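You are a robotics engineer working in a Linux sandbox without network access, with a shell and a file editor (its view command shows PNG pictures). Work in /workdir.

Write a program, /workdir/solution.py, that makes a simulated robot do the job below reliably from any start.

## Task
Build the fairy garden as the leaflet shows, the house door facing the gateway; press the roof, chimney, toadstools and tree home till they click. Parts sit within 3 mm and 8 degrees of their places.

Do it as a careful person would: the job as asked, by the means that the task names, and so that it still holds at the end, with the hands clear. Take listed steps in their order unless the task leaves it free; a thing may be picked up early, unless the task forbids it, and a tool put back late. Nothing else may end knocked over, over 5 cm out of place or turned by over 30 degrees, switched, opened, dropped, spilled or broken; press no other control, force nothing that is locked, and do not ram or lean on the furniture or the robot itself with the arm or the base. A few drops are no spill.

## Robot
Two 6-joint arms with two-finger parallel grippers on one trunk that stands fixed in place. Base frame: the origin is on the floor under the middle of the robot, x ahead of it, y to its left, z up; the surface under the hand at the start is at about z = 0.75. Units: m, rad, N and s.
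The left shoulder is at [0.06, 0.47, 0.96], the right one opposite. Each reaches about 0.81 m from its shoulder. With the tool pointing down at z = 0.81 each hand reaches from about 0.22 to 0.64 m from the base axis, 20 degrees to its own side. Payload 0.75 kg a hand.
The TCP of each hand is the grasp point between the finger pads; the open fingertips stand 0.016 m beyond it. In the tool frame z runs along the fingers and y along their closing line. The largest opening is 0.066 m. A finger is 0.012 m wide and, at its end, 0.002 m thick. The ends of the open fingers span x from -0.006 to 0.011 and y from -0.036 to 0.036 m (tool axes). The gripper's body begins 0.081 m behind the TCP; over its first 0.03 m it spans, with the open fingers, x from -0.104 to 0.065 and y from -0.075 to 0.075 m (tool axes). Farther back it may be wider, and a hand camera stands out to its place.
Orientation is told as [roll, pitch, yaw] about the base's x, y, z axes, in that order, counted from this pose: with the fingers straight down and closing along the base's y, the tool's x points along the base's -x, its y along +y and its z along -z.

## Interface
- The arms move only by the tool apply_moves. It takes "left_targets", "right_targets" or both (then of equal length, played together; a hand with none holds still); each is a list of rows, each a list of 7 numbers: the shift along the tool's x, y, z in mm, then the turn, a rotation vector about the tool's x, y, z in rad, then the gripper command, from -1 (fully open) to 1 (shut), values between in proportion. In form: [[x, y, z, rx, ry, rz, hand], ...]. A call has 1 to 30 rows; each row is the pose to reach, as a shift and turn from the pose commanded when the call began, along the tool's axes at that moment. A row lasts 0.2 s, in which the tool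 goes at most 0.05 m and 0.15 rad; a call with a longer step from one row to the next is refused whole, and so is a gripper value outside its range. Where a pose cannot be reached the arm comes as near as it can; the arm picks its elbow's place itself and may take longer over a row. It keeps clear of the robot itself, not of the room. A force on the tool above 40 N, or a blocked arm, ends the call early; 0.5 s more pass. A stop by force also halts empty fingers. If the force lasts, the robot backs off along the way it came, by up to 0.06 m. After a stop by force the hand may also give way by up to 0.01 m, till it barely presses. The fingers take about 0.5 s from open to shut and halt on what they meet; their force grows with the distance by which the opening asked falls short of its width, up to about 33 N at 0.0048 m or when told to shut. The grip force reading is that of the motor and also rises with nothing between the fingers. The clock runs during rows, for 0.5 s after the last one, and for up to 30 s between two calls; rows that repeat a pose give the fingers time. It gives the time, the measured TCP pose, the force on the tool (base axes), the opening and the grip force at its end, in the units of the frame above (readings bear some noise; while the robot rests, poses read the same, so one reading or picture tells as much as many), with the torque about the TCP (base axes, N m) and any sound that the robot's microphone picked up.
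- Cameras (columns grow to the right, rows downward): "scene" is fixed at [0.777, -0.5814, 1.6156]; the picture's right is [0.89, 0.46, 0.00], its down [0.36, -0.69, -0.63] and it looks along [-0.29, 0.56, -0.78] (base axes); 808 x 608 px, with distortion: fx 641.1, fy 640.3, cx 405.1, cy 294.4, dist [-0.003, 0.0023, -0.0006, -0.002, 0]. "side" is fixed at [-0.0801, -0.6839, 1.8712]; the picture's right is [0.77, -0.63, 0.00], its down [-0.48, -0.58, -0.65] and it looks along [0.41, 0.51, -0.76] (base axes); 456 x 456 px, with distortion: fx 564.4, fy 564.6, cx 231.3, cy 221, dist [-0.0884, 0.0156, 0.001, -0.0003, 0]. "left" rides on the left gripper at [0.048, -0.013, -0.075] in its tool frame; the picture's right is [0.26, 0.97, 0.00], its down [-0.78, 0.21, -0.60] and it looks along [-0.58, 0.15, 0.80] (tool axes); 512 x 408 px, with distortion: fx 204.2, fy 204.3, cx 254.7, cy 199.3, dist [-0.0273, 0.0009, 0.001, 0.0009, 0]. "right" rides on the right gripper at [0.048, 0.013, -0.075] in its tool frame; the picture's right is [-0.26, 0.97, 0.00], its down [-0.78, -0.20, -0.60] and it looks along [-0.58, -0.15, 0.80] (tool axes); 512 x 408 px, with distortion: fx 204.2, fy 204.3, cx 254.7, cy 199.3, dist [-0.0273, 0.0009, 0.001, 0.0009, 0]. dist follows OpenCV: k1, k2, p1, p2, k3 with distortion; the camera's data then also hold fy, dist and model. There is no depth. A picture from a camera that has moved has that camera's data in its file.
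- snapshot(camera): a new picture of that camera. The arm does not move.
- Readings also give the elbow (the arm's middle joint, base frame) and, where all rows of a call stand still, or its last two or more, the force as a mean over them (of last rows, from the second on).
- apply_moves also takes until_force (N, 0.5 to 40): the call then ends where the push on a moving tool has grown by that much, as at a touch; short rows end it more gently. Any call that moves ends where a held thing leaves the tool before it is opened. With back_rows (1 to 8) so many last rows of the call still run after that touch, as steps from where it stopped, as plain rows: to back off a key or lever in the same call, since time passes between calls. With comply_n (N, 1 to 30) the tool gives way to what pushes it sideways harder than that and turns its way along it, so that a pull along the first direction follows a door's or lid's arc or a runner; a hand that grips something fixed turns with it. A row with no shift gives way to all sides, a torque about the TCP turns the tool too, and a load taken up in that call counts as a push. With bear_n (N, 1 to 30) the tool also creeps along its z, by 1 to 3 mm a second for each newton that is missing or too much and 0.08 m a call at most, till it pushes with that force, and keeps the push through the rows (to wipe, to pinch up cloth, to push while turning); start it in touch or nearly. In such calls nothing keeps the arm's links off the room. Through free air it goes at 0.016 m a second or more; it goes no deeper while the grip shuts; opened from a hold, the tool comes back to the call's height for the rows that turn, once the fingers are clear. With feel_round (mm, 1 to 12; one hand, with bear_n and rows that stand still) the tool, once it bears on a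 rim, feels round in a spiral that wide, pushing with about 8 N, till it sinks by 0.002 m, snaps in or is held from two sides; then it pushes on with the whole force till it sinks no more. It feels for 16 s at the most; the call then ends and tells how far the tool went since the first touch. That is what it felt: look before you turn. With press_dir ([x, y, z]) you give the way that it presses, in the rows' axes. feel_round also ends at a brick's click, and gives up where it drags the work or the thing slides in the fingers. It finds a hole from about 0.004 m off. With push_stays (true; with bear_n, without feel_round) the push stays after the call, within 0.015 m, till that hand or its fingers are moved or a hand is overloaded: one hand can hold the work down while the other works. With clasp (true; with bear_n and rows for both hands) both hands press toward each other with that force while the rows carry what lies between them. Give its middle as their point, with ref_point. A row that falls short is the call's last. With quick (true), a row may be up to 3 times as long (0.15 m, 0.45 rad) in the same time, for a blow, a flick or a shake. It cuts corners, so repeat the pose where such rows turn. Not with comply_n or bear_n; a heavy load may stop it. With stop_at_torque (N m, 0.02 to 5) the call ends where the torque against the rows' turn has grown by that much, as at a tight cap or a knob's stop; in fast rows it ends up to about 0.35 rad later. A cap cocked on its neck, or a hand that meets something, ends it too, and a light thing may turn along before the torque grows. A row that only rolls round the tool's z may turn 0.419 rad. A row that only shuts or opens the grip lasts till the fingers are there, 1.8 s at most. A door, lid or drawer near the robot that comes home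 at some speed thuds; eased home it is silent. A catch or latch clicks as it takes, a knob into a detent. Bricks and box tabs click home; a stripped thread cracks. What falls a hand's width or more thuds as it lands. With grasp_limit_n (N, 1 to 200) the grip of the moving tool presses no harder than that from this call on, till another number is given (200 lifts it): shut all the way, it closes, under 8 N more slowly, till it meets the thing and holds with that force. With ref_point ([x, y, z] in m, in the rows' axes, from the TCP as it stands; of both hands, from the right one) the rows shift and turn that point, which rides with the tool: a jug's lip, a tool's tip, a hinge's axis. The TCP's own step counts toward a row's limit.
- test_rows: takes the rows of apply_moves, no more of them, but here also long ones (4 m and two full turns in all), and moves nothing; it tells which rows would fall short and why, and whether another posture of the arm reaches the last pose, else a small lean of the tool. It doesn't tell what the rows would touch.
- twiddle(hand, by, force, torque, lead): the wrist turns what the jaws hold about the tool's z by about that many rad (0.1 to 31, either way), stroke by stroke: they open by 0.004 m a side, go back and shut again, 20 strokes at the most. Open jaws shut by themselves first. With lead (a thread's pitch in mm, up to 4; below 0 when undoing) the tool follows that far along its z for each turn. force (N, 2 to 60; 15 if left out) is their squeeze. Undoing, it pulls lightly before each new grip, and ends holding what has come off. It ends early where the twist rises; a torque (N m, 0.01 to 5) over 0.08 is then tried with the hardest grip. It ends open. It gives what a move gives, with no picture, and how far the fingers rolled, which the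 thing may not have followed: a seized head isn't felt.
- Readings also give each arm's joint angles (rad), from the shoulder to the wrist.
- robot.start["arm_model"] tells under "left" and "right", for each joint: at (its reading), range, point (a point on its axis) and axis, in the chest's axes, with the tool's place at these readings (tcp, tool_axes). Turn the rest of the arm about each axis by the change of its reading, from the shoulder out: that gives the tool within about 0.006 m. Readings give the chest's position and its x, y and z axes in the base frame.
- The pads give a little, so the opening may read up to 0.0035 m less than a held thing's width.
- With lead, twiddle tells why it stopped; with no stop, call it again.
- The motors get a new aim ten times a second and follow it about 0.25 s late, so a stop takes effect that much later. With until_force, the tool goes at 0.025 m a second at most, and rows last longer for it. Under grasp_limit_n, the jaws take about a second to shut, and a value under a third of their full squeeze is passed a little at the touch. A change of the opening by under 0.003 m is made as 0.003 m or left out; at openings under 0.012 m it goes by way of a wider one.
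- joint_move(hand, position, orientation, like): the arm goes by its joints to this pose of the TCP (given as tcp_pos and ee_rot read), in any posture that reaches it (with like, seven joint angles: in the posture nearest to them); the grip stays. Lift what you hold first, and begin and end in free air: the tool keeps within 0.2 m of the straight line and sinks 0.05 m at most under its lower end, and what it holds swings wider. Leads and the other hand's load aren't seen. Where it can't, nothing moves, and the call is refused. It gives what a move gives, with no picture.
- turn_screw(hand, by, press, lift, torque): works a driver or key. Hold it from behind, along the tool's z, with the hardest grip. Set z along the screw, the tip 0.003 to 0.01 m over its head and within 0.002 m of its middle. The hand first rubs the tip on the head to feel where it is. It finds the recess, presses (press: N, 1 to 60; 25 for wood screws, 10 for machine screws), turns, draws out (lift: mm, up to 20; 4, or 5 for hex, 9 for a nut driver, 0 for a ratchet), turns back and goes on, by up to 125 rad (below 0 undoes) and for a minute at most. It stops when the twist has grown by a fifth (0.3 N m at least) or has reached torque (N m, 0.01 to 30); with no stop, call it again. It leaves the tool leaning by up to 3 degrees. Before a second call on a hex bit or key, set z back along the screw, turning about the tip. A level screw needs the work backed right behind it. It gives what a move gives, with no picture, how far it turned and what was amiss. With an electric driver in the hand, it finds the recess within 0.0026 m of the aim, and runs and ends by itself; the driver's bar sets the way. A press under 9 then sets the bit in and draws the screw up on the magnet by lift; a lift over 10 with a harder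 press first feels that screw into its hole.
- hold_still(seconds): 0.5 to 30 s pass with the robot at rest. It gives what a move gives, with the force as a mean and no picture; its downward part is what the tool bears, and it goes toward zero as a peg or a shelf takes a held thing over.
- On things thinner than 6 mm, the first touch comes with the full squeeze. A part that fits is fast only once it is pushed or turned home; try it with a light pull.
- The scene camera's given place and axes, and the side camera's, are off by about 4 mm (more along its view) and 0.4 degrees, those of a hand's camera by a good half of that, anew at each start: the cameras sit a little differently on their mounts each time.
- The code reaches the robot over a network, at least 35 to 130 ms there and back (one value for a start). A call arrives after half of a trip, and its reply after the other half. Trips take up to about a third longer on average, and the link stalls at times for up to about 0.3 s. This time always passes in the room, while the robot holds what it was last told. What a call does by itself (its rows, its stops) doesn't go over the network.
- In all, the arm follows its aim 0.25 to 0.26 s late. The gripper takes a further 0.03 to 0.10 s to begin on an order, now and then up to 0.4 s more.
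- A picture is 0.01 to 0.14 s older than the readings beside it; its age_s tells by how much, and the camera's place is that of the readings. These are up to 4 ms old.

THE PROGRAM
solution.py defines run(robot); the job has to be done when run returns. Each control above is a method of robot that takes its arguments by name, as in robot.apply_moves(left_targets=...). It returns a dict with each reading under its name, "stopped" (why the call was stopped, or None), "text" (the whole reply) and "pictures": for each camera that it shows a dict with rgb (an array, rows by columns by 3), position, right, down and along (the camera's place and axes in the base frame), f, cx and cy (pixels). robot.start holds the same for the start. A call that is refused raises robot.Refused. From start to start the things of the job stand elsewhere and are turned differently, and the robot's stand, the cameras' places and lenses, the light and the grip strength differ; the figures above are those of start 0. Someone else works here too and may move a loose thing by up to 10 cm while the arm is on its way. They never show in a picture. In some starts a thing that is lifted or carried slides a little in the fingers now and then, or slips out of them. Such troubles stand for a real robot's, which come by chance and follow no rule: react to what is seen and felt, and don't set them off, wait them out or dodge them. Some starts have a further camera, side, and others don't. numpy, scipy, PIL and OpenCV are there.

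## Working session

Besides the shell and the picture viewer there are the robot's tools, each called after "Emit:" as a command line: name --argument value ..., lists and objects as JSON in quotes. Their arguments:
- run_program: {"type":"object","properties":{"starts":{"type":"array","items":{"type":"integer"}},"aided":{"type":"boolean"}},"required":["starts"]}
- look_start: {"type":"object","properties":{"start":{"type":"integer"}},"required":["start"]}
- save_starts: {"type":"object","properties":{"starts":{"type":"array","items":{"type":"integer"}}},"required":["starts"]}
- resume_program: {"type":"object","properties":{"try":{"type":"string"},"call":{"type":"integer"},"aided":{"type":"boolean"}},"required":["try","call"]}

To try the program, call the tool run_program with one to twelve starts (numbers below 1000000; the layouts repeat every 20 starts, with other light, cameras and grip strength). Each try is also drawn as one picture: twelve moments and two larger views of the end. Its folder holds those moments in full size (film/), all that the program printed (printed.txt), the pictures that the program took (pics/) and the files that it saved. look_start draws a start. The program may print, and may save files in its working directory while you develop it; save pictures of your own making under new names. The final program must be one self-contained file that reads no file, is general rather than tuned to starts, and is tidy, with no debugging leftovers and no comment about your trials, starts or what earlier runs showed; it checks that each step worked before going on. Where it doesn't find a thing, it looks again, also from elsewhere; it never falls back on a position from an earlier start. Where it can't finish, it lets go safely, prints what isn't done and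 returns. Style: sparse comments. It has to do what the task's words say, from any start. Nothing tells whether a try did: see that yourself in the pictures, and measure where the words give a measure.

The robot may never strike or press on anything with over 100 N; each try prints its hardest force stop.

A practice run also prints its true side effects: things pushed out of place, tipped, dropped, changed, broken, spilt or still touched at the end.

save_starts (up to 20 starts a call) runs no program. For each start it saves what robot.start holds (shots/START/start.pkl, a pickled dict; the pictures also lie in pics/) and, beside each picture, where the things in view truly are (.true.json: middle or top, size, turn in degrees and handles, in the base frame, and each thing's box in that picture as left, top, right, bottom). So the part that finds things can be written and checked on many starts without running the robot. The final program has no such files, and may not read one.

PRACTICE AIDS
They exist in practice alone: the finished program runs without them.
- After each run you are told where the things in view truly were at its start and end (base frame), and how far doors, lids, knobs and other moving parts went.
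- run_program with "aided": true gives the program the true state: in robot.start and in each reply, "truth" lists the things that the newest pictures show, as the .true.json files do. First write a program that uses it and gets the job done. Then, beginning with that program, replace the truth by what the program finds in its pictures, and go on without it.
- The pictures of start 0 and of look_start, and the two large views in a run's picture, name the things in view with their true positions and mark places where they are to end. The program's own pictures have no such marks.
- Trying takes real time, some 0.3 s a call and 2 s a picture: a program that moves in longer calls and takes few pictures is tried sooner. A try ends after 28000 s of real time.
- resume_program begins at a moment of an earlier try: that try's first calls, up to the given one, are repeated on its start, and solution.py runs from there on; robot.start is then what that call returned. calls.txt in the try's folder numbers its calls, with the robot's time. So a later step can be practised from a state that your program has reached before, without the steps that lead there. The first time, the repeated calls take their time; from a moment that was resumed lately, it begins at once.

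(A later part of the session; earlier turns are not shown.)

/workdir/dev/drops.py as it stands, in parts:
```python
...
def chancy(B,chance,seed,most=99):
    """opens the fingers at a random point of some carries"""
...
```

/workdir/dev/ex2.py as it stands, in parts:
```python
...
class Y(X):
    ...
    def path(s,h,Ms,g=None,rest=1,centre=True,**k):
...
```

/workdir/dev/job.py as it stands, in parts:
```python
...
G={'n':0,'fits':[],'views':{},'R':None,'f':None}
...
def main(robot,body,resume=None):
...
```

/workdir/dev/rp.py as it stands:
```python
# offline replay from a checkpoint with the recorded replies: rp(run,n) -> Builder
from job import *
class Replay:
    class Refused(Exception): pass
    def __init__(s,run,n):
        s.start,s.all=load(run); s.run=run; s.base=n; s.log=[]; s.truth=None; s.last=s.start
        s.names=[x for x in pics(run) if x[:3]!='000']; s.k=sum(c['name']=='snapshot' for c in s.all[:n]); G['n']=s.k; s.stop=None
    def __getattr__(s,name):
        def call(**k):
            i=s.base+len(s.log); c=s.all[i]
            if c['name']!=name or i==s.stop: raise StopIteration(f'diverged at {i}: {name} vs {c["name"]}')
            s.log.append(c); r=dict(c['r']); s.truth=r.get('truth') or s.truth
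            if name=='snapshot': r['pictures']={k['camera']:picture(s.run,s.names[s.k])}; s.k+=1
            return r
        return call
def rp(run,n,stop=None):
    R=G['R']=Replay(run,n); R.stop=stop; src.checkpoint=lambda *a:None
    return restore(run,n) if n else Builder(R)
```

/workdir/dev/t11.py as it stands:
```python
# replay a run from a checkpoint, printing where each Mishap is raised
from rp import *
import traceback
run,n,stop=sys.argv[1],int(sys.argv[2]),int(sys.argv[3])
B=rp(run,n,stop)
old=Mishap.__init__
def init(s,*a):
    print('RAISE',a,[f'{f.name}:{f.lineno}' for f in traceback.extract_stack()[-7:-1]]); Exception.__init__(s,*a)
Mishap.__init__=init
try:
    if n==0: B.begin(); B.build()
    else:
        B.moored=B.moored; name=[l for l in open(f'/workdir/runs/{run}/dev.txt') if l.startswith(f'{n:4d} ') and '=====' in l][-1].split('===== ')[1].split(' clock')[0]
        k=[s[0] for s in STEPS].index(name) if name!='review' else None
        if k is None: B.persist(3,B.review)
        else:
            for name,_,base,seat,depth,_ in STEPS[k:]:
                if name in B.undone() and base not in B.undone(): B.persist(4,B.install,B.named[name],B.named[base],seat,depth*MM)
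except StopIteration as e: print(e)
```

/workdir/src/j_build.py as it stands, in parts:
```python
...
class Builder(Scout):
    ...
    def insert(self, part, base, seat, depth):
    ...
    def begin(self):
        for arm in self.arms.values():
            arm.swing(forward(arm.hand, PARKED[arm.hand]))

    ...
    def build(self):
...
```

```bash
cd /workdir; cat src/a_base.py src/b_shape.py
```

```text
"""Builds the fairy garden: finds the parts, pulls the saucer within reach and fits them in the leaflet's order."""
import re
from contextlib import suppress
from copy import copy
from functools import cached_property
from itertools import product

import cv2
import numpy as np
from scipy.optimize import least_squares
from scipy.spatial import ConvexHull, cKDTree
from scipy.spatial.transform import Rotation

MM = 0.001
TABLE = 0.75
HANDS = ("left", "right")
X, Y, Z = np.eye(3)


# ---------------------------------------------------------------- poses

def frame(rot=None, pos=(0, 0, 0)):
    rot, pos = np.eye(3) if rot is None else rot, np.asarray(pos, float)
    out = np.zeros(np.broadcast_shapes(rot.shape[:-2], pos.shape[:-1]) + (4, 4))
    out[..., :3, :3], out[..., :3, 3], out[..., 3, 3] = rot, pos, 1
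    return out


def about(axis, angle):
    cross = np.cross(np.eye(3), axis)
    angle = np.asarray(angle, float)[..., None, None]
    return np.eye(3) + np.sin(angle) * cross + (1 - np.cos(angle)) * (cross @ cross)


def turn(vector):
    return Rotation.from_rotvec(vector).as_matrix()


def rotvec(rot):
    return Rotation.from_matrix(rot).as_rotvec()


def inverse(pose):
    rot = np.swapaxes(pose[..., :3, :3], -1, -2)
    return frame(rot, -(rot @ pose[..., :3, 3:])[..., 0])


def place(pose, points):
    return points @ np.swapaxes(pose[..., :3, :3], -1, -2) + pose[..., None, :3, 3]


def shifted(pose, by):
    return frame(pose[..., :3, :3], pose[..., :3, 3] + by)


def twisted(pose, twist):
    return frame(turn(twist[3:]) @ pose[:3, :3], pose[:3, 3] + twist[:3])


def gap(pose, other):
    return np.r_[other[:3, 3] - pose[:3, 3], rotvec(other[:3, :3] @ pose[:3, :3].T)]


def norm(vectors):
    return np.linalg.norm(vectors, axis=-1)


def unit(vectors):
    return vectors / np.maximum(norm(vectors), 1e-12)[..., None]


def heading(vector):
    return np.arctan2(vector[..., 1], vector[..., 0])


def wrap(angle):
    return (angle + np.pi) % (2 * np.pi) - np.pi


def spread(shift, turning, pivot=(0, 0, 0), axes=np.eye(3)):
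    """Columns: the twists of one standard deviation along and about the axes, turning about the pivot."""
    shifts, turns = axes * shift, axes * turning
    return np.block([[shifts, np.cross(pivot, turns.T).T], [np.zeros((3, 3)), turns]])


# ---------------------------------------------------------------- kinematics

UPPER, FORE, PALM, BEND = 0.30585, 0.3, 0.19974, 0.19595
SHOULDER = {"left": np.array([0.06, 0.47, 0.96]), "right": np.array([0.06, -0.47, 0.96])}
DOWN = np.diag([-1.0, 1, -1])
FLANGE = about(Y, np.pi / 2)


def links(hand, q):
    """Points on the six joint axes, those axes, and the tool's pose."""
    waist = about(Z, q[..., 0])
    elbow = SHOULDER[hand] + (waist @ about(Y, q[..., 1] + BEND))[..., 2] * UPPER
    fore = waist @ about(Y, q[..., 1] + q[..., 2] - np.pi / 2)
    wrist = elbow + fore[..., 0] * FORE
    rolled = fore @ about(X, q[..., 3])
    tool = rolled @ about(Y, q[..., 4]) @ about(X, q[..., 5]) @ FLANGE
    points = np.stack([SHOULDER[hand] + 0 * elbow] * 2 + [elbow] + [wrist] * 3, -2)
    axes = np.stack([waist[..., 2], waist[..., 1], waist[..., 1], fore[..., 0], rolled[..., 1], tool[..., 2]], -2)
    return points, axes, frame(tool, wrist + tool[..., 2] * PALM)


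def forward(hand, q):
    return links(hand, q)[2]


def jacobian(hand, q):
    points, axes, tool = links(hand, q)
    return np.hstack([np.cross(axes, tool[:3, 3] - points), axes]).T


def solve(hand, pose):
    """Joint angles with the elbow up and the wrist unflipped; NaN out of reach."""
    wrist = pose[..., :3, 3] - pose[..., :3, 2] * PALM - SHOULDER[hand]
    reach, waist = norm(wrist), heading(wrist)
    slope = np.arccos(wrist[..., 2] / reach)
    with np.errstate(invalid="ignore"):
        upper = slope - np.arccos((UPPER ** 2 + reach ** 2 - FORE ** 2) / (2 * UPPER * reach))
        fore = slope + np.arccos((FORE ** 2 + reach ** 2 - UPPER ** 2) / (2 * FORE * reach))
    rest = about(Y, np.pi / 2 - fore) @ about(Z, -waist) @ pose[..., :3, :3] @ FLANGE.T
    return np.stack([waist, upper - BEND, fore - upper + BEND, np.arctan2(rest[..., 1, 0], -rest[..., 2, 0]),
                     np.arccos(np.clip(rest[..., 0, 0], -1, 1)), np.arctan2(rest[..., 0, 1], rest[..., 0, 2])], -1)


def pointing(position, azimuth, tilt=0.0, roll=0.0):
    return frame(about(Z, azimuth) @ about(Y, -np.asarray(tilt)) @ DOWN @ about(Z, roll), position)


def weight_load(hand, q):
    """Gravity's torque on each joint, in units of its effect on the hand alone."""
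    points, axes, tool = links(hand, q)
    palm = 0.9 * tool[..., :3, 2] - 0.15 * tool[..., :3, 0]
    fore = palm + 3.5 * axes[..., 3, :]
    whole = fore + 5.5 * unit(points[..., 2, :] - points[..., 1, :])
    return np.sum(np.cross(np.stack([palm, whole, fore, palm, palm, palm], -2), -Z) * axes, -1)


# ---------------------------------------------------------------- shapes (given in mm)

ANY, DARK, GREEN = range(3)


def polygon(radius, sides=20, centre=(0, 0), phase=0.0):
    angles = phase + np.arange(sides) * 2 * np.pi / sides
    return centre + radius * np.c_[np.cos(angles), np.sin(angles)]


def level(outline, z):
    return np.c_[outline, np.full(len(outline), z)]


def lathe(*rings, sides=20, centre=(0, 0), phase=0.0):
    return np.vstack([level(polygon(radius, sides, centre, phase), z) for radius, z in rings])


def box(xs, ys, zs):
    return np.array(list(product(xs, ys, zs)), float)


def marks(outline, z, kind, outward=0.0, upward=1.0):
    """Edges round a level outline that show from where the normal (outward, upward) faces."""
    start = level(outline, z) * MM
    end = np.roll(start, -1, 0)
    out = unit(np.cross(end - start, Z))
    normal = outward * out + upward * Z
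    return np.column_stack([start, end, normal, normal, out, np.ones(len(out)), np.full(len(out), kind)])


def painted(points, normals):
    """Edges round a dark patch; its points run anticlockwise as seen from outside."""
    start = points * MM
    end = np.roll(start, -1, 0)
    return np.column_stack([start, end, normals, normals, unit(np.cross(end - start, normals)),
                            np.ones(len(end)), np.full(len(end), DARK)])


def slab(lower, upper, step):
    """Points over the faces of a block between two level rectangles (xs, ys, z)."""
    corners = np.array([box(xs, ys, [z]) for xs, ys, z in (lower, upper)]).reshape(2, 2, 2, 3)
    counts = [int(np.abs(np.diff(corners, axis=k)).max() / step) + 2 for k in range(3)]
    shares = np.array([s for s in product(*(np.linspace(0, 1, n) for n in counts)) if 0 in s or 1 in s])
    return np.einsum("ni,nj,nk,ijkl->nl", *(np.c_[1 - s, s] for s in shares.T), corners)


class Shape:
    """A union of convex pieces, with further marks on it; its solids are what the arms keep clear of."""

    def __init__(self, pieces, extra=(), plain=True, solids=None):
        planes, edges = [], list(extra)
        for piece in pieces:
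            hull = ConvexHull(piece * MM)
            normals = hull.equations[:, :3]
            face, corner = np.nonzero(hull.neighbors > np.arange(len(normals))[:, None])
            first, second = normals[face], normals[hull.neighbors[face, corner]]
            bend = np.sum(first * second, 1)
            ends = [hull.points[hull.simplices[face, (corner + k) % 3]] for k in (1, 2)]
            if plain:
                edges.append(np.column_stack([*ends, first, second, unit(first + second), bend < 0.75,
                                              np.full(len(bend), ANY)])[bend < 0.99999])
            planes.append(np.unique(hull.equations.round(6), axis=0))
        self.pieces = [piece * MM for piece in pieces]
        self.solids = [solid * MM for solid in solids or pieces]
        self.corners = np.vstack(self.pieces)
        self.middle = (self.corners.min(0) + self.corners.max(0)) / 2
        self.radius = norm(self.corners - self.middle).max()
        self.detail = 260 if self.radius < 0.1 else 600
        self.planes = np.vstack(planes)
        self.starts = np.cumsum([0] + [len(p) for p in planes[:-1]])
        self.edges = np.vstack(edges)

    def depth(self, points):
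        """How far each point lies inside."""
        return -np.maximum.reduceat(points @ self.planes[:, :3].T + self.planes[:, 3], self.starts, -1).min(-1)

    def crossed(self, origins, rays, near=0.0, far=1.0, margin=0.0):
        """Whether each origin + t * ray, near < t < far, passes through the shape."""
        height = (origins @ self.planes[:, :3].T + self.planes[:, 3] - margin).astype(np.float32)
        rate = (rays @ self.planes[:, :3].T).astype(np.float32)
        meet = -height / np.where(rate == 0, np.float32(1e-9), rate)
        enter = np.maximum.reduceat(np.where(rate < 0, meet, np.float32(near)), self.starts, 1)
        leave = np.minimum.reduceat(np.where(rate < 0, np.float32(far), meet), self.starts, 1)
        return np.any(np.maximum(enter, near) < np.minimum(leave, far), 1)

    def outline(self, eye, step, most):
        """Points on the edges that show from the eye: place, direction, outward side, kind, and if on the silhouette."""
        start, end, first, second, out = (self.edges[:, k:k + 3] for k in range(0, 15, 3))
        sight = eye - start
        front = np.c_[np.sum(sight * first, 1), np.sum(sight * second, 1)] > 0
        rim = front[:, 0] != front[:, 1]
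        shown = rim | front[:, 0] & (self.edges[:, 15] > 0)
        density = np.where(self.edges[:, 16] == GREEN, 0.2, 1)
        length = np.cumsum(shown * density * norm(np.cross(end - start, sight)) / np.sum(sight ** 2, 1))
        count = int(np.clip(length[-1] / step, 12, most))
        along = (np.arange(count) + 0.5) * length[-1] / count
        k = np.searchsorted(length, along)
        share = (length[k] - along) / np.maximum(np.diff(length, prepend=0)[k], 1e-12)
        points = end[k] + (start[k] - end[k]) * share[:, None]
        lifted = points + out[k] * 0.0002
        painted = np.all(first[k] == second[k], 1)
        seen = painted | ~self.crossed(lifted, eye - lifted)
        outer = rim[k] & ~self.crossed(lifted, lifted - eye)
        return [a[seen] for a in (points, unit(end - start)[k], out[k], self.edges[k, 16].astype(int), outer)]
```

```bash
cd /workdir; cat > solution.py <<'E'
import os; os.environ['OMP_NUM_THREADS']=os.environ['OPENBLAS_NUM_THREADS']='1'
import sys; sys.path.insert(0,'/workdir/dev')
from drops import *
G['cap']=2400
def run(robot):
    seed=int(abs(robot.start['left_tcp_pos'][0])*1e4+robot.start['pictures']['left']['f']*100)
    main(robot,lambda B:(chancy(B,0.14,seed,3),B.begin(),B.build(),B.end()))
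E
cd dev; export OMP_NUM_THREADS=1; python t11.py 038_start159 733 790 2>&1 | tail -12 | cut -c1-150;  python t11.py 038_start160 110 119 2>&1 | tail -12 | cut -c1-150; rm -rf /tmp/src_039; cp -r ../src /tmp/src_039; rm -f ../runs/034_*/state_* ../runs/037_*/state_*; df -h /workdir | tail -1
```

```text
 740 p149 direct tree left 29.92 left 1.1 0.5 right inf 0.5
 740 p149   via left 4.96 2.14 [480.0 165.4 755.3]
 742 p150   aim 0.57 [-1.0 -3.2 0.4]
 753 p150 pick tree left tilt 10.67 off [0.6 -1.9 3.1 0.0 3.7 -3.6] width 34.00 37.60
 759 p150 put tree [1.5 -1.0 3.9 -2.5 -7.1 -0.1] [-2.9 1.7 8.7]
 764 p151 study tree 1.24/4 1.22/5 0.49/53
 764 p151 direct tree left 1.01 left 0.3 0.5 right inf 0.5
 766 p152   aim 0.48 [-0.8 -3.8 1.0]
 777 p152 pick tree left tilt 34.20 off [-0.5 0.8 -0.2 0.8 -3.7 6.3] width 11.00 12.00
 783 p154   regain 0.21 0.30 0.31 0.10 0.07 [-4.8 -1.8 5.3 9.5 -37.4 13.7]
 783 p154   in hand 0.85 [-0.5 -0.5 0.5 2.5 8.7 3.1] [0.0 0.0 0.0]
diverged at 786: snapshot vs apply_moves
 112 p30  study round stone 1.09/2 0.32/92
 114 p31  study round stone 1.09/1 0.04/108
 116 p32  study round stone 1.18/1
 116 p32  direct round stone right 0.27 left inf 0.0 right 0.0 0.1
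 118 p33    aim 0.63 [-0.4 -0.5 3.1]
diverged at 119: apply_moves vs snapshot
/dev/vda        252G   25G   57G  31% /
```

Emit:
run_program --starts '[169,170,171,172,173,174,175,176,177,178,179,180]' --aided true

```text
start 169: the program ran to its end; ended at 2402 s after 1102 calls; force stops 0; side effects: none; picture: runs/039_start169/film.png
truly, at the start (base frame, m): garden saucer middle [0.555, 0.026, 0.767], turned -90.0 degrees; pot house middle [0.475, -0.407, 0.777], turned 87.0 degrees; round stepping stone middle [0.267, -0.169, 0.758], turned -149.0 degrees; square stepping stone middle [0.562, -0.258, 0.758], turned -145.0 degrees; three-sided stepping stone middle [0.345, -0.067, 0.758], turned 52.0 degrees; little flower pot middle [0.509, -0.313, 0.769], turned 21.0 degrees; fence panel middle [0.439, 0.357, 0.78], turned -93.0 degrees; fence panel middle [0.484, 0.354, 0.78], turned -93.0 degrees; fence panel middle [0.529, 0.352, 0.78], turned -93.0 degrees; garden gateway middle [0.574, 0.35, 0.798], turned -93.0 degrees; house roof middle [0.658, -0.161, 0.772], turned 85.0 degrees; chimney middle [0.365, 0.284, 0.756], turned -109.0 degrees; tall stalk middle [0.45, 0.412, 0.757], turned 77.0 degrees; red toadstool cap middle [0.477, -0.145, 0.76], turned -120.0 degrees; short stalk middle [0.607, 0.205, 0.757], turned 140.0 degrees; orange toadstool cap middle [0.383, 0.054, 0.759], turned -55.0 degrees
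truly, at the end (base frame, m): garden saucer middle [0.36, 0.03, 0.767], turned -89.0 degrees; pot house middle [0.418, 0.057, 0.798], turned -87.0 degrees; round stepping stone middle [0.361, 0.055, 0.779], turned 137.0 degrees; square stepping stone middle [0.325, 0.051, 0.779], turned -89.0 degrees; three-sided stepping stone middle [0.291, 0.032, 0.779], turned 32.0 degrees; little flower pot middle [0.509, -0.313, 0.769], turned 21.0 degrees; fence panel middle [0.439, 0.357, 0.78], turned -93.0 degrees; fence panel middle [0.484, 0.354, 0.78], turned -93.0 degrees; fence panel middle [0.529, 0.352, 0.78], turned -93.0 degrees; garden gateway middle [0.574, 0.35, 0.798], turned -93.0 degrees; house roof middle [0.418, 0.057, 0.837], turned 74.0 degrees; chimney middle [0.363, 0.158, 0.756], turned 39.0 degrees; tall stalk middle [0.45, 0.412, 0.757], turned 77.0 degrees; red toadstool cap middle [0.477, -0.145, 0.76], turned -120.0 degrees; short stalk middle [0.607, 0.205, 0.757], turned 140.0 degrees; orange toadstool cap middle [0.279, 0.236, 0.759], turned -54.0 degrees
 + "_targets": targets.tolist()}, **options)
  File "/workdir/dev/job.py", line 46, in call
    if name!='snapshot' and s.last.get('clock',0)>G.get('cap',2100): raise TimeoutError('cap')
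                                                                     ^^^^^^^^^^^^^^^^^^^^^^^^^
TimeoutError: cap

start 170: the program ran to its end; ended at 1723 s after 1094 calls; force stops 0; side effects: none; picture: runs/039_start170/film.png
truly, at the start (base frame, m): garden saucer middle [0.564, 0.023, 0.767], turned -93.0 degrees; pot house middle [0.635, -0.303, 0.777], turned 112.0 degrees; round stepping stone middle [0.288, -0.291, 0.758], turned -33.0 degrees; square stepping stone middle [0.291, -0.103, 0.758], turned -109.0 degrees; three-sided stepping stone middle [0.292, -0.036, 0.758], turned -74.0 degrees; little flower pot middle [0.435, -0.152, 0.769], turned 19.0 degrees; fence panel middle [0.45, 0.34, 0.78], turned -90.0 degrees; fence panel middle [0.495, 0.34, 0.78], turned -90.0 degrees; fence panel middle [0.54, 0.34, 0.78], turned -90.0 degrees; garden gateway middle [0.585, 0.34, 0.798], turned -90.0 degrees; house roof middle [0.554, -0.211, 0.768], turned -95.0 degrees; chimney middle [0.578, 0.445, 0.756], turned 171.0 degrees; tall stalk middle [0.345, 0.046, 0.757], turned 38.0 degrees; red toadstool cap middle [0.379, -0.241, 0.76], turned -179.0 degrees; short stalk middle [0.391, 0.354, 0.757], turned 27.0 degrees; orange toadstool cap middle [0.371, -0.05, 0.759], turned -6.0 degrees
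truly, at the end (base frame, m): garden saucer middle [0.367, 0.038, 0.767], turned -91.0 degrees; pot house middle [0.426, 0.062, 0.798], turned -89.0 degrees; round stepping stone middle [0.37, 0.063, 0.779], turned 84.0 degrees; square stepping stone middle [0.334, 0.061, 0.779], turned -1.0 degrees; three-sided stepping stone middle [0.3, 0.036, 0.779], turned 149.0 degrees; little flower pot middle [0.339, -0.006, 0.79], turned 123.0 degrees; fence panel middle [0.291, -0.028, 0.79], turned -50.0 degrees; fence panel middle [0.342, -0.06, 0.79], turned -15.0 degrees; fence panel middle [0.302, 0.115, 0.79], turned -139.0 degrees; garden gateway middle [0.27, 0.039, 0.808], turned -91.0 degrees; house roof middle [0.426, 0.062, 0.837], turned -110.0 degrees; chimney middle [0.426, 0.062, 0.861], turned -131.0 degrees; tall stalk middle [0.436, -0.006, 0.799], turned -76.0 degrees; red toadstool cap middle [0.436, -0.006, 0.83], turned 119.0 degrees; short stalk middle [0.397, -0.045, 0.79], turned 119.0 degrees; orange toadstool cap middle [0.397, -0.045, 0.811], turned 7.0 degrees

start 171: the program ran to its end; ended at 1508 s after 1048 calls; force stops 0; side effects: none; picture: runs/039_start171/film.png
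truly, at the start (base frame, m): garden saucer middle [0.578, 0.073, 0.767], turned -91.0 degrees; pot house middle [0.711, -0.194, 0.777], turned -171.0 degrees; round stepping stone middle [0.476, -0.379, 0.758], turned 25.0 degrees; square stepping stone middle [0.537, -0.259, 0.758], turned -145.0 degrees; three-sided stepping stone middle [0.36, -0.175, 0.758], turned -69.0 degrees; little flower pot middle [0.426, -0.102, 0.769], turned 86.0 degrees; fence panel middle [0.498, 0.42, 0.78], turned -94.0 degrees; fence panel middle [0.543, 0.417, 0.78], turned -94.0 degrees; fence panel middle [0.588, 0.414, 0.78], turned -94.0 degrees; garden gateway middle [0.633, 0.411, 0.798], turned -94.0 degrees; house roof middle [0.692, -0.305, 0.768], turned -45.0 degrees; chimney middle [0.509, 0.232, 0.756], turned -109.0 degrees; tall stalk middle [0.396, 0.317, 0.757], turned -31.0 degrees; red toadstool cap middle [0.485, -0.116, 0.76], turned -176.0 degrees; short stalk middle [0.398, 0.164, 0.757], turned 32.0 degrees; orange toadstool cap middle [0.59, -0.14, 0.759], turned -34.0 degrees
truly, at the end (base frame, m): garden saucer middle [0.352, 0.062, 0.767], turned -96.0 degrees; pot house middle [0.411, 0.081, 0.798], turned -93.0 degrees; round stepping stone middle [0.356, 0.086, 0.779], turned 100.0 degrees; square stepping stone middle [0.32, 0.087, 0.779], turned -5.0 degrees; three-sided stepping stone middle [0.283, 0.071, 0.779], turned 24.0 degrees; little flower pot middle [0.321, 0.019, 0.79], turned -161.0 degrees; fence panel middle [0.27, 0.002, 0.79], turned -53.0 degrees; fence panel middle [0.319, -0.034, 0.79], turned -18.0 degrees; fence panel middle [0.291, 0.143, 0.79], turned 37.0 degrees; garden gateway middle [0.255, 0.07, 0.808],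 turned -96.0 degrees; house roof middle [0.411, 0.081, 0.837], turned -3.0 degrees; chimney middle [0.411, 0.081, 0.861], turned -168.0 degrees; tall stalk middle [0.417, 0.013, 0.799], turned 84.0 degrees; red toadstool cap middle [0.417, 0.013, 0.83], turned -153.0 degrees; short stalk middle [0.375, -0.023, 0.79], turned 175.0 degrees; orange toadstool cap middle [0.375, -0.023, 0.811], turned 20.0 degrees

start 172: the program ran to its end; ended at 1296 s after 990 calls; force stops 0; side effects: none; picture: runs/039_start172/film.png
truly, at the start (base frame, m): garden saucer middle [0.55, 0.023, 0.767], turned -88.0 degrees; pot house middle [0.501, -0.2, 0.777], turned -68.0 degrees; round stepping stone middle [0.579, -0.191, 0.758], turned 133.0 degrees; square stepping stone middle [0.362, 0.133, 0.758], turned -141.0 degrees; three-sided stepping stone middle [0.356, -0.226, 0.758], turned 153.0 degrees; little flower pot middle [0.473, -0.399, 0.769], turned 37.0 degrees; fence panel middle [0.424, 0.387, 0.78], turned -100.0 degrees; fence panel middle [0.468, 0.38, 0.78], turned -100.0 degrees; fence panel middle [0.512, 0.372, 0.78], turned -100.0 degrees; garden gateway middle [0.557, 0.364, 0.798], turned -100.0 degrees; house roof middle [0.639, -0.287, 0.768], turned -109.0 degrees; chimney middle [0.379, 0.188, 0.756], turned 180.0 degrees; tall stalk middle [0.623, 0.425, 0.757], turned 109.0 degrees; red toadstool cap middle [0.319, -0.006, 0.76], turned 135.0 degrees; short stalk middle [0.559, 0.208, 0.757], turned -97.0 degrees; orange toadstool cap middle [0.518, -0.317, 0.759], turned -130.0 degrees
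truly, at the end (base frame, m): garden saucer middle [0.351, 0.025, 0.767], turned -85.0 degrees; pot house middle [0.407, 0.054, 0.798], turned -83.0 degrees; round stepping stone middle [0.351, 0.05, 0.779], turned -161.0 degrees; square stepping stone middle [0.316, 0.043, 0.779], turned 5.0 degrees; three-sided stepping stone middle [0.283, 0.015, 0.779], turned 156.0 degrees; little flower pot middle [0.327, -0.023, 0.79], turned 132.0 degrees; fence panel middle [0.282, -0.049, 0.79], turned -43.0 degrees; fence panel middle [0.337, -0.075, 0.79], turned -8.0 degrees; fence panel middle [0.277, 0.094, 0.79], turned -133.0 degrees; garden gateway middle [0.254, 0.014, 0.808], turned -86.0 degrees; house roof middle [0.407, 0.054, 0.837], turned -101.0 degrees; chimney middle [0.407, 0.054, 0.861], turned 173.0 degrees; tall stalk middle [0.424, -0.011, 0.799], turned -157.0 degrees; red toadstool cap middle [0.424, -0.011, 0.83], turned -161.0 degrees; short stalk middle [0.39, -0.054, 0.79], turned -172.0 degrees; orange toadstool cap middle [0.39, -0.054, 0.811], turned -63.0 degrees

start 173: the program ran to its end; ended at 1512 s after 1013 calls; force stops 0; side effects: none; picture: runs/039_start173/film.png
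truly, at the start (base frame, m): garden saucer middle [0.553, 0.147, 0.767], turned -91.0 degrees; pot house middle [0.314, 0.059, 0.777], turned -17.0 degrees; round stepping stone middle [0.678, -0.274, 0.758], turned 84.0 degrees; square stepping stone middle [0.505, -0.017, 0.758], turned -14.0 degrees; three-sided stepping stone middle [0.393, 0.044, 0.758], turned -87.0 degrees; little flower pot middle [0.429, -0.057, 0.769], turned -151.0 degrees; fence panel middle [0.466, 0.422, 0.78], turned -89.0 degrees; fence panel middle [0.511, 0.422, 0.78], turned -89.0 degrees; fence panel middle [0.556, 0.423, 0.78], turned -89.0 degrees; garden gateway middle [0.601, 0.424, 0.798], turned -89.0 degrees; house roof middle [0.628, -0.189, 0.768], turned 62.0 degrees; chimney middle [0.372, 0.241, 0.756], turned 103.0 degrees; tall stalk middle [0.358, 0.284, 0.757], turned -105.0 degrees; red toadstool cap middle [0.446, -0.199, 0.76], turned 81.0 degrees; short stalk middle [0.394, 0.484, 0.757], turned -123.0 degrees; orange toadstool cap middle [0.289, -0.093, 0.759], turned 96.0 degrees
truly, at the end (base frame, m): garden saucer middle [0.356, 0.056, 0.767], turned -89.0 degrees; pot house middle [0.414, 0.082, 0.798], turned -85.0 degrees; round stepping stone middle [0.358, 0.082, 0.779], turned 179.0 degrees; square stepping stone middle [0.321, 0.077, 0.779], turned -89.0 degrees; three-sided stepping stone middle [0.287, 0.053, 0.779], turned 150.0 degrees; little flower pot middle [0.33, 0.012, 0.79], turned -46.0 degrees; fence panel middle [0.281, -0.013, 0.79], turned 133.0 degrees; fence panel middle [0.334, -0.042, 0.79], turned -12.0 degrees; fence panel middle [0.287, 0.131, 0.79], turned 42.0 degrees; garden gateway middle [0.259, 0.053, 0.808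], turned -89.0 degrees; house roof middle [0.414, 0.082, 0.837], turned 125.0 degrees; chimney middle [0.414, 0.082, 0.861], turned -147.0 degrees; tall stalk middle [0.426, 0.015, 0.799], turned -148.0 degrees; red toadstool cap middle [0.426, 0.015, 0.83], turned -73.0 degrees; short stalk middle [0.389, -0.025, 0.79], turned -150.0 degrees; orange toadstool cap middle [0.389, -0.025, 0.811], turned 65.0 degrees

start 174: the program ran to its end; ended at 1551 s after 1045 calls; force stops 0; side effects: none; picture: runs/039_start174/film.png
truly, at the start (base frame, m): garden saucer middle [0.545, 0.04, 0.767], turned -90.0 degrees; pot house middle [0.355, -0.259, 0.777], turned -101.0 degrees; round stepping stone middle [0.388, -0.007, 0.758], turned 14.0 degrees; square stepping stone middle [0.348, -0.051, 0.758], turned -168.0 degrees; three-sided stepping stone middle [0.312, -0.137, 0.758], turned 86.0 degrees; little flower pot middle [0.626, -0.265, 0.769], turned 13.0 degrees; fence panel middle [0.45, 0.34, 0.78], turned -90.0 degrees; fence panel middle [0.495, 0.34, 0.78], turned -90.0 degrees; fence panel middle [0.54, 0.34, 0.78], turned -90.0 degrees; garden gateway middle [0.585, 0.34, 0.798], turned -90.0 degrees; house roof middle [0.718, -0.214, 0.768], turned 29.0 degrees; chimney middle [0.392, 0.229, 0.756], turned 98.0 degrees; tall stalk middle [0.493, 0.2, 0.757], turned 25.0 degrees; red toadstool cap middle [0.53, -0.435, 0.76], turned 86.0 degrees; short stalk middle [0.469, 0.417, 0.757], turned 108.0 degrees; orange toadstool cap middle [0.57, -0.156, 0.759], turned 95.0 degrees
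truly, at the end (base frame, m): garden saucer middle [0.352, 0.013, 0.767], turned -91.0 degrees; pot house middle [0.41, 0.038, 0.798], turned -89.0 degrees; round stepping stone middle [0.354, 0.037, 0.779], turned 89.0 degrees; square stepping stone middle [0.319, 0.035, 0.779], turned 90.0 degrees; three-sided stepping stone middle [0.284, 0.018, 0.779], turned 29.0 degrees; little flower pot middle [0.324, -0.033, 0.79], turned 162.0 degrees; fence panel middle [0.276, -0.055, 0.79], turned 131.0 degrees; fence panel middle [0.329, -0.086, 0.79], turned 167.0 degrees; fence panel middle [0.285, 0.089, 0.79], turned -138.0 degrees; garden gateway middle [0.255, 0.011, 0.808], turned -91.0 degrees; house roof middle [0.41, 0.038, 0.837], turned 119.0 degrees; chimney middle [0.41, 0.038, 0.861], turned 34.0 degrees; tall stalk middle [0.422, -0.03, 0.799], turned -165.0 degrees; red toadstool cap middle [0.422, -0.03, 0.83], turned -68.0 degrees; short stalk middle [0.383, -0.07, 0.79], turned 122.0 degrees; orange toadstool cap middle [0.383, -0.07, 0.811], turned 154.0 degrees

start 175: the program ran to its end; ended at 2404 s after 1252 calls; force stops 0; side effects: none; picture: runs/039_start175/film.png
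truly, at the start (base frame, m): garden saucer middle [0.545, 0.04, 0.767], turned -90.0 degrees; pot house middle [0.735, -0.254, 0.777], turned 81.0 degrees; round stepping stone middle [0.485, -0.361, 0.758], turned -107.0 degrees; square stepping stone middle [0.317, -0.206, 0.758], turned 37.0 degrees; three-sided stepping stone middle [0.554, -0.148, 0.758], turned -75.0 degrees; little flower pot middle [0.395, -0.206, 0.769], turned -145.0 degrees; fence panel middle [0.45, 0.34, 0.78], turned -90.0 degrees; fence panel middle [0.495, 0.34, 0.78], turned -90.0 degrees; fence panel middle [0.54, 0.34, 0.78], turned -90.0 degrees; garden gateway middle [0.585, 0.34, 0.798], turned -90.0 degrees; house roof middle [0.286, -0.068, 0.768], turned -65.0 degrees; chimney middle [0.696, 0.266, 0.756], turned -34.0 degrees; tall stalk middle [0.493, 0.19, 0.757], turned -161.0 degrees; red toadstool cap middle [0.593, -0.322, 0.76], turned -75.0 degrees; short stalk middle [0.46, 0.405, 0.757], turned 150.0 degrees; orange toadstool cap middle [0.518, -0.279, 0.759], turned 58.0 degrees
truly, at the end (base frame, m): garden saucer middle [0.351, 0.008, 0.767], turned -87.0 degrees; pot house middle [0.408, 0.037, 0.798], turned -85.0 degrees; round stepping stone middle [0.351, 0.033, 0.779], turned 1.0 degrees; square stepping stone middle [0.315, 0.028, 0.779], turned 3.0 degrees; three-sided stepping stone middle [0.288, 0.005, 0.779], turned -88.0 degrees; little flower pot middle [0.325, -0.037, 0.79], turned 23.0 degrees; fence panel middle [0.278, -0.062, 0.79], turned -45.0 degrees; fence panel middle [0.332, -0.091, 0.79], turned -10.0 degrees; fence panel middle [0.28, 0.081, 0.79], turned -135.0 degrees; garden gateway middle [0.344, 0.062, 0.79], turned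 -130.0 degrees; house roof middle [0.408, 0.037, 0.837], turned -106.0 degrees; chimney middle [0.408, 0.037, 0.861], turned -143.0 degrees; tall stalk middle [0.422, -0.03, 0.799], turned -131.0 degrees; red toadstool cap middle [0.422, -0.03, 0.83], turned -103.0 degrees; short stalk middle [0.386, -0.072, 0.79], turned -117.0 degrees; orange toadstool cap middle [0.386, -0.072, 0.811], turned 15.0 degrees
 + "_targets": targets.tolist()}, **options)
  File "/workdir/dev/job.py", line 46, in call
    if name!='snapshot' and s.last.get('clock',0)>G.get('cap',2100): raise TimeoutError('cap')
                                                                     ^^^^^^^^^^^^^^^^^^^^^^^^^
TimeoutError: cap

start 176: the program ran to its end; ended at 1922 s after 1245 calls; force stops 0; side effects: none; picture: runs/039_start176/film.png
truly, at the start (base frame, m): garden saucer middle [0.594, 0.067, 0.767], turned -88.0 degrees; pot house middle [0.33, -0.045, 0.777], turned 112.0 degrees; round stepping stone middle [0.632, -0.156, 0.758], turned -131.0 degrees; square stepping stone middle [0.465, -0.118, 0.758], turned -6.0 degrees; three-sided stepping stone middle [0.627, -0.219, 0.758], turned -166.0 degrees; little flower pot middle [0.762, -0.222, 0.769], turned 93.0 degrees; fence panel middle [0.379, 0.401, 0.78], turned -109.0 degrees; fence panel middle [0.422, 0.386, 0.78], turned -109.0 degrees; fence panel middle [0.464, 0.372, 0.78], turned -109.0 degrees; garden gateway middle [0.507, 0.357, 0.798], turned -109.0 degrees; house roof middle [0.54, -0.121, 0.768], turned -112.0 degrees; chimney middle [0.414, 0.015, 0.756], turned 114.0 degrees; tall stalk middle [0.407, 0.058, 0.757], turned 131.0 degrees; red toadstool cap middle [0.401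, -0.295, 0.76], turned 62.0 degrees; short stalk middle [0.412, 0.183, 0.757], turned 34.0 degrees; orange toadstool cap middle [0.653, -0.304, 0.759], turned 178.0 degrees
truly, at the end (base frame, m): garden saucer middle [0.357, 0.034, 0.767], turned -90.0 degrees; pot house middle [0.415, 0.059, 0.798], turned -87.0 degrees; round stepping stone middle [0.358, 0.06, 0.779], turned 138.0 degrees; square stepping stone middle [0.322, 0.056, 0.779], turned 0.0 degrees; three-sided stepping stone middle [0.294, 0.034, 0.779], turned -89.0 degrees; little flower pot middle [0.329, -0.01, 0.79], turned 47.0 degrees; fence panel middle [0.281, -0.033, 0.79], turned 132.0 degrees; fence panel middle [0.333, -0.064, 0.79], turned 167.0 degrees; fence panel middle [0.289, 0.109, 0.79], turned -138.0 degrees; garden gateway middle [0.259, 0.032, 0.808], turned -91.0 degrees; house roof middle [0.415, 0.059, 0.837], turned -64.0 degrees; chimney middle [0.415, 0.059, 0.861], turned 94.0 degrees; tall stalk middle [0.426, -0.008, 0.799], turned 150.0 degrees; red toadstool cap middle [0.426, -0.008, 0.83], turned -177.0 degrees; short stalk middle [0.388, -0.048, 0.79], turned 165.0 degrees; orange toadstool cap middle [0.388, -0.048, 0.811], turned -108.0 degrees

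start 177: the program ran to its end; ended at 1678 s after 1050 calls; force stops 0; side effects: none; picture: runs/039_start177/film.png
truly, at the start (base frame, m): garden saucer middle [0.514, 0.035, 0.767], turned 179.0 degrees; pot house middle [0.568, -0.349, 0.777], turned 99.0 degrees; round stepping stone middle [0.556, -0.165, 0.758], turned -118.0 degrees; square stepping stone middle [0.461, -0.23, 0.758], turned 153.0 degrees; three-sided stepping stone middle [0.3, -0.007, 0.758], turned 101.0 degrees; little flower pot middle [0.4, -0.341, 0.769], turned 139.0 degrees; fence panel middle [0.45, 0.34, 0.78], turned -90.0 degrees; fence panel middle [0.495, 0.34, 0.78], turned -90.0 degrees; fence panel middle [0.54, 0.34, 0.78], turned -90.0 degrees; garden gateway middle [0.585, 0.34, 0.798], turned -90.0 degrees; house roof middle [0.713, -0.328, 0.768], turned -76.0 degrees; chimney middle [0.672, 0.272, 0.756], turned 81.0 degrees; tall stalk middle [0.476, 0.396, 0.757], turned -171.0 degrees; red toadstool cap middle [0.287, -0.088, 0.76], turned -118.0 degrees; short stalk middle [0.604, 0.205, 0.757], turned 78.0 degrees; orange toadstool cap middle [0.396, -0.17, 0.759], turned -89.0 degrees
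truly, at the end (base frame, m): garden saucer middle [0.369, 0.014, 0.767], turned -178.0 degrees; pot house middle [0.396, -0.044, 0.798], turned -174.0 degrees; round stepping stone middle [0.394, 0.012, 0.779], turned -131.0 degrees; square stepping stone middle [0.389, 0.048, 0.779], turned -88.0 degrees; three-sided stepping stone middle [0.367, 0.075, 0.779], turned -178.0 degrees; little flower pot middle [0.324, 0.039, 0.79], turned 96.0 degrees; fence panel middle [0.299, 0.087, 0.79], turned -136.0 degrees; fence panel middle [0.27, 0.033, 0.79], turned -101.0 degrees; fence panel middle [0.442, 0.084, 0.79], turned 134.0 degrees; garden gateway middle [0.363, 0.111, 0.808], turned -178.0 degrees; house roof middle [0.396, -0.044, 0.837], turned -100.0 degrees; chimney middle [0.396, -0.044, 0.861], turned 65.0 degrees; tall stalk middle [0.329, -0.058, 0.799], turned 166.0 degrees; red toadstool cap middle [0.329, -0.058, 0.83], turned 126.0 degrees; short stalk middle [0.288, -0.021, 0.79], turned 123.0 degrees; orange toadstool cap middle [0.288, -0.021, 0.811], turned 77.0 degrees

start 178: the program ran to its end; ended at 1526 s after 1060 calls; force stops 0; side effects: none; picture: runs/039_start178/film.png
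truly, at the start (base frame, m): garden saucer middle [0.537, 0.062, 0.767], turned -90.0 degrees; pot house middle [0.553, -0.261, 0.777], turned 55.0 degrees; round stepping stone middle [0.309, -0.311, 0.758], turned 6.0 degrees; square stepping stone middle [0.317, 0.031, 0.758], turned -111.0 degrees; three-sided stepping stone middle [0.356, -0.075, 0.758], turned -82.0 degrees; little flower pot middle [0.556, -0.387, 0.769], turned -36.0 degrees; fence panel middle [0.437, 0.422, 0.78], turned -113.0 degrees; fence panel middle [0.478, 0.404, 0.78], turned -113.0 degrees; fence panel middle [0.52, 0.386, 0.78], turned -113.0 degrees; garden gateway middle [0.561, 0.369, 0.798], turned -113.0 degrees; house roof middle [0.667, -0.154, 0.77], turned -93.0 degrees; chimney middle [0.632, 0.322, 0.756], turned -95.0 degrees; tall stalk middle [0.374, 0.175, 0.757], turned -111.0 degrees; red toadstool cap middle [0.408, -0.148, 0.76], turned -18.0 degrees; short stalk middle [0.703, 0.272, 0.757], turned -70.0 degrees; orange toadstool cap middle [0.525, -0.121, 0.759], turned 134.0 degrees
truly, at the end (base frame, m): garden saucer middle [0.357, 0.023, 0.767], turned -89.0 degrees; pot house middle [0.415, 0.049, 0.798], turned -86.0 degrees; round stepping stone middle [0.359, 0.047, 0.779], turned 97.0 degrees; square stepping stone middle [0.323, 0.044, 0.779], turned -89.0 degrees; three-sided stepping stone middle [0.296, 0.021, 0.779], turned -89.0 degrees; little flower pot middle [0.33, -0.023, 0.79], turned 25.0 degrees; fence panel middle [0.283, -0.046, 0.79], turned 134.0 degrees; fence panel middle [0.336, -0.077, 0.79], turned 168.0 degrees; fence panel middle [0.288, 0.096, 0.79], turned 43.0 degrees; garden gateway middle [0.26, 0.019, 0.808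], turned -90.0 degrees; house roof middle [0.415, 0.049, 0.837], turned 9.0 degrees; chimney middle [0.415, 0.049, 0.861], turned -72.0 degrees; tall stalk middle [0.428, -0.018, 0.799], turned 168.0 degrees; red toadstool cap middle [0.428, -0.018, 0.83], turned -77.0 degrees; short stalk middle [0.39, -0.059, 0.79], turned -179.0 degrees; orange toadstool cap middle [0.39, -0.059, 0.811], turned -149.0 degrees

start 179: the program ran to its end; ended at 2401 s after 1435 calls; force stops 1, the hardest at 42 N; side effects: none; picture: runs/039_start179/film.png
truly, at the start (base frame, m): garden saucer middle [0.545, 0.09, 0.767], turned -90.0 degrees; pot house middle [0.287, -0.289, 0.777], turned -25.0 degrees; round stepping stone middle [0.639, -0.179, 0.758], turned 17.0 degrees; square stepping stone middle [0.576, -0.174, 0.758], turned 131.0 degrees; three-sided stepping stone middle [0.393, -0.086, 0.758], turned 45.0 degrees; little flower pot middle [0.563, -0.228, 0.769], turned 116.0 degrees; fence panel middle [0.43, 0.434, 0.78], turned -88.0 degrees; fence panel middle [0.475, 0.436, 0.78], turned -88.0 degrees; fence panel middle [0.52, 0.437, 0.78], turned -88.0 degrees; garden gateway middle [0.565, 0.439, 0.798], turned -88.0 degrees; house roof middle [0.46, -0.15, 0.768], turned -8.0 degrees; chimney middle [0.704, 0.176, 0.756], turned -13.0 degrees; tall stalk middle [0.364, 0.109, 0.757], turned 148.0 degrees; red toadstool cap middle [0.287, 0.002, 0.76], turned -11.0 degrees; short stalk middle [0.375, 0.018, 0.757], turned -47.0 degrees; orange toadstool cap middle [0.464, -0.077, 0.759], turned -147.0 degrees
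truly, at the end (base frame, m): garden saucer middle [0.353, 0.015, 0.767], turned -92.0 degrees; pot house middle [0.412, 0.037, 0.798], turned -87.0 degrees; round stepping stone middle [0.356, 0.039, 0.779], turned 171.0 degrees; square stepping stone middle [0.32, 0.038, 0.779], turned 87.0 degrees; three-sided stepping stone middle [0.286, 0.021, 0.779], turned 28.0 degrees; little flower pot middle [0.563, -0.228, 0.769], turned 116.0 degrees; fence panel middle [0.43, 0.434, 0.78], turned -88.0 degrees; fence panel middle [0.475, 0.436, 0.78], turned -88.0 degrees; fence panel middle [0.52, 0.437, 0.78], turned -88.0 degrees; garden gateway middle [0.565, 0.439, 0.798], turned -88.0 degrees; house roof middle [0.412, 0.037, 0.837], turned 70.0 degrees; chimney middle [0.412, 0.037, 0.861], turned 142.0 degrees; tall stalk middle [0.382, -0.068, 0.799], turned 95.0 degrees; red toadstool cap middle [0.424, -0.032, 0.79], turned 5.0 degrees; short stalk middle [0.239, -0.067, 0.758], turned 36.0 degrees; orange toadstool cap middle [0.603, -0.338, 0.759], turned 18.0 degrees
 + "_targets": targets.tolist()}, **options)
  File "/workdir/dev/job.py", line 46, in call
    if name!='snapshot' and s.last.get('clock',0)>G.get('cap',2100): raise TimeoutError('cap')
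                                                                     ^^^^^^^^^^^^^^^^^^^^^^^^^
TimeoutError: cap

start 180: the program ran to its end; ended at 1466 s after 1005 calls; force stops 0; side effects: none; picture: runs/039_start180/film.png
truly, at the start (base frame, m): garden saucer middle [0.539, 0.013, 0.767], turned -94.0 degrees; pot house middle [0.506, -0.404, 0.777], turned -88.0 degrees; round stepping stone middle [0.436, -0.342, 0.758], turned 97.0 degrees; square stepping stone middle [0.556, -0.168, 0.758], turned -123.0 degrees; three-sided stepping stone middle [0.507, -0.161, 0.758], turned 79.0 degrees; little flower pot middle [0.708, -0.285, 0.769], turned 154.0 degrees; fence panel middle [0.422, 0.335, 0.78], turned -93.0 degrees; fence panel middle [0.467, 0.333, 0.78], turned -93.0 degrees; fence panel middle [0.512, 0.331, 0.78], turned -93.0 degrees; garden gateway middle [0.557, 0.329, 0.798], turned -93.0 degrees; house roof middle [0.426, -0.239, 0.768], turned 21.0 degrees; chimney middle [0.354, 0.378, 0.756], turned 162.0 degrees; tall stalk middle [0.626, 0.196, 0.757], turned 53.0 degrees; red toadstool cap middle [0.358, -0.066, 0.76], turned -125.0 degrees; short stalk middle [0.628, 0.397, 0.757], turned -4.0 degrees; orange toadstool cap middle [0.268, -0.263, 0.759], turned -140.0 degrees
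truly, at the end (base frame, m): garden saucer middle [0.357, 0.007, 0.767], turned -99.0 degrees; pot house middle [0.419, 0.023, 0.798], turned -96.0 degrees; round stepping stone middle [0.363, 0.031, 0.779], turned -82.0 degrees; square stepping stone middle [0.327, 0.033, 0.779], turned 171.0 degrees; three-sided stepping stone middle [0.289, 0.012, 0.779], turned 141.0 degrees; little flower pot middle [0.324, -0.034, 0.79], turned 149.0 degrees; fence panel middle [0.272, -0.049, 0.79], turned -57.0 degrees; fence panel middle [0.32, -0.088, 0.79], turned -22.0 degrees; fence panel middle [0.302, 0.091, 0.79], turned 33.0 degrees; garden gateway middle [0.261, 0.019, 0.808], turned -99.0 degrees; house roof middle [0.419, 0.023, 0.837], turned -29.0 degrees; chimney middle [0.419, 0.023, 0.861], turned -141.0 degrees; tall stalk middle [0.42, -0.046, 0.799], turned 171.0 degrees; red toadstool cap middle [0.42, -0.046, 0.83], turned -89.0 degrees; short stalk middle [0.376, -0.079, 0.79], turned 169.0 degrees; orange toadstool cap middle [0.376, -0.079, 0.811], turned -150.0 degrees
```

```bash
cd /workdir; python dev/sm.py 039 | cut -c1-900; grep -H DROP runs/039_*/dev.txt | sed 's/runs.039_start//; s/.dev.txt//'
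```

```text
039_start169 begin 0 pp, roof 3, chimney 0  DROP@371 <559 chimney isn't to be seen> <744 chimney isn't to be seen> <921 chimney isn't where it was> <1025 chimney isn't where it was> <1056 chimney isn't where it was> CRASH TimeoutError: cap | BAD chimney [-103.  -53.] dz -105 tilt 84 yaw 128; tall stalk [-422.   27.] dz -42 tilt 90 yaw 166; short stalk [-253.  218.] dz -33 tilt 90 yaw -131; red cap [135.  44.] dz -70 tilt 0 yaw -31; orange cap [-289. -109.] dz -52 tilt 0 yaw 35; flower pot [301. 170.] dz -21 tilt 0 yaw 110; fence 1 [-393.  160.] dz -10 tilt 0 yaw -4; fence 2 [-424.  107.] dz -10 tilt 0 yaw -4; fence 3 [-251.  152.] dz -10 tilt 0 yaw -4; gateway [-318.  317.] dz -10 tilt 0 yaw -4 | undone ['chimney', 'tall stalk', 'short stalk', 'red cap', 'orange cap', 'flower pot', 'tree', 'fence 1', 'fence 2', 'fence 3', 'gateway'] | clock 2401.80 cpu 599 MB 471
039_start170 begin 0 ppp, house 3, roof 6, short stalk 2, red cap 2, tree  DROP@757 DROP@803, fence 1  DROP@889H,   | OK | clock 1722.80 cpu 324 MB 322
039_start171 begin 0 p, round  DROP@126, square 2, tri  DROP@251, house 3, roof !!, tall stalk 2 p, short stalk 2 p, red cap 3, tree p, fence 1 2, fence 2 2,   | OK | clock 1507.40 cpu 165 MB 322
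039_start172 begin 0 pp, chimney 5, tall stalk 6 p, short stalk 3 p, red cap 2,   | OK | clock 1295.80 cpu 111 MB 323
039_start173 begin 0 pppp, round 2, roof 3, short stalk  DROP@528, red cap  DROP@604H, tree p DROP@797,   | OK | clock 1512.10 cpu 162 MB 323
039_start174 begin 0 pp, house 2, tall stalk p, short stalk 2 pp, tree p, fence 1 2  DROP@765, fence 2  DROP@864H, fence 3 2,   | OK | clock 1551.40 cpu 214 MB 323
039_start175 begin 0 pp, square 2, tri a, house 2 p, chimney pp, tall stalk 3 p, short stalk p, tree 2, fence 1 2, fence 2 2, gateway 0  DROP@970rrrr <1086 gateway can't be gripped>rr <1122 gateway can't be gripped>r <1136 gateway can't be gripped>r <1150 gateway can't be gripped>r <1164 gateway can't be gripped>r <1178 gateway can't be gripped>r <1192 gateway can't be gripped>,   doubted ['tree'], tree 0, gateway 0 r <1228 gateway can't be gripped>r <1242 gateway can't be gripped> CRASH TimeoutError: cap | BAD gateway [-56.  93.] dz -18 tilt 99 yaw -43 | undone ['gateway'] | clock 2402.60 cpu 863 MB 519
039_start176 begin 0 pp DROP@124p, round  DROP@216aa, house 2, roof !!, chimney  DROP@516rrrr <588 chimney can't be gripped>rrrr <647 chimney can't be gripped>rrrr <709 chimney can't be gripped>r, tall stalk p, short stalk p, fence 2 2,   | OK | clock 1921.90 cpu 224 MB 433
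039_start177 begin 0 pp, tri 2 a, house  DROP@296 DROP@348, chimney 2 p, tall stalk 2 p, short stalk rpp, red cap 2,   | OK | clock 1677.50 cpu 416 MB 371
039_start178 begin 0  <43 square stone has moved>p DROP@97p, house p, roof !!, chimney p, short stalk p, tree p, fence 2 4, gateway 2  DROP@966H,   | OK | clock 1525.50 cpu 224 MB 323
039_start179 begin 0 pp <154 short stalk isn't where it was>pp, round  DROP@269p, house 2, chimney p, short stalk 3  <679 short stalk isn't where it was> <711 short stalk isn't where it was>!!! <803 short stalk doesn't sit right>!!! <897 stopped in row 3 (right hand): force on>!!!!, red cap 4 !!! <1010 red cap doesn't sit right>H DROP@1068pH DROP@1196!!! <1272 red cap doesn't sit right>H!!! <1353 red cap doesn't sit right>H!! CRASH TimeoutError: cap | BAD round stone [1. 0.] dz 0 tilt 180 yaw -97; tall stalk [ 40. -38.] dz 0 tilt 0 yaw -173; short stalk [   4. -143.] dz -32 tilt 90 yaw 128; red cap [2. 3.] dz -40 tilt 0 yaw 97; orange cap [262. 230.] dz -52 tilt 0 yaw 110; flower pot [191. 245.] dz -21 tilt 0 yaw -152; fence 1 [-489.  137.] dz -10 tilt 0 yaw 4; fence 2 [-520.   85.] dz -10 tilt 0 yaw 4; fence 3 [-346.  130.] dz -10 tilt 0 yaw 4; gateway [-433.  294.] dz -10 tilt 0 yaw 4 
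039_start180 begin 0 p, round 3  DROP@121 DROP@154, square 2, house 2, tall stalk p, short stalk 2  DROP@566, tree a, fence 1 3,   | OK | clock 1466.20 cpu 153 MB 323
169: 371 p78  DROP chimney [349.0 292.0 855.0]
170: 757 p151 DROP tree [644.9 240.5 822.2]
170: 803 p164 DROP tree [493.4 217.2 832.5]
170: 889 p185 DROP fence 1 [432.8 153.9 918.9]
171: 126 p35  DROP round stone [456.9 -63.7 849.5]
171: 251 p61  DROP three-sided stone [340.5 -21.6 826.0]
173: 528 p107 DROP short stalk [386.4 428.2 791.9]
173: 604 p122 DROP red cap [449.8 -56.9 856.9]
173: 797 p157 DROP tree [342.3 222.8 830.3]
174: 765 p148 DROP fence 1 [455.6 332.9 890.0]
174: 864 p171 DROP fence 2 [505.0 236.9 947.9]
175: 970 p183 DROP gateway [378.3 59.8 991.9]
176: 124 p30  DROP tall stalk [313.3 186.7 793.9]
176: 216 p48  DROP round stone [464.6 -5.3 846.1]
176: 516 p112 DROP chimney [440.1 -69.3 899.6]
177: 296 p67  DROP house [464.7 -106.0 873.2]
177: 348 p84  DROP house [428.9 -102.6 922.9]
178:  97 p26  DROP three-sided stone [414.2 -211.1 822.0]
178: 966 p192 DROP gateway [548.6 339.4 949.1]
179: 269 p71  DROP round stone [355.4 42.9 852.0]
179:1068 p260 DROP red cap [407.1 -103.0 911.4]
179:1196 p294 DROP red cap [378.7 48.6 926.7]
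180: 121 p32  DROP round stone [431.2 -345.3 851.9]
180: 154 p39  DROP round stone [360.6 32.5 850.8]
180: 566 p119 DROP short stalk [336.4 293.2 875.4]
```

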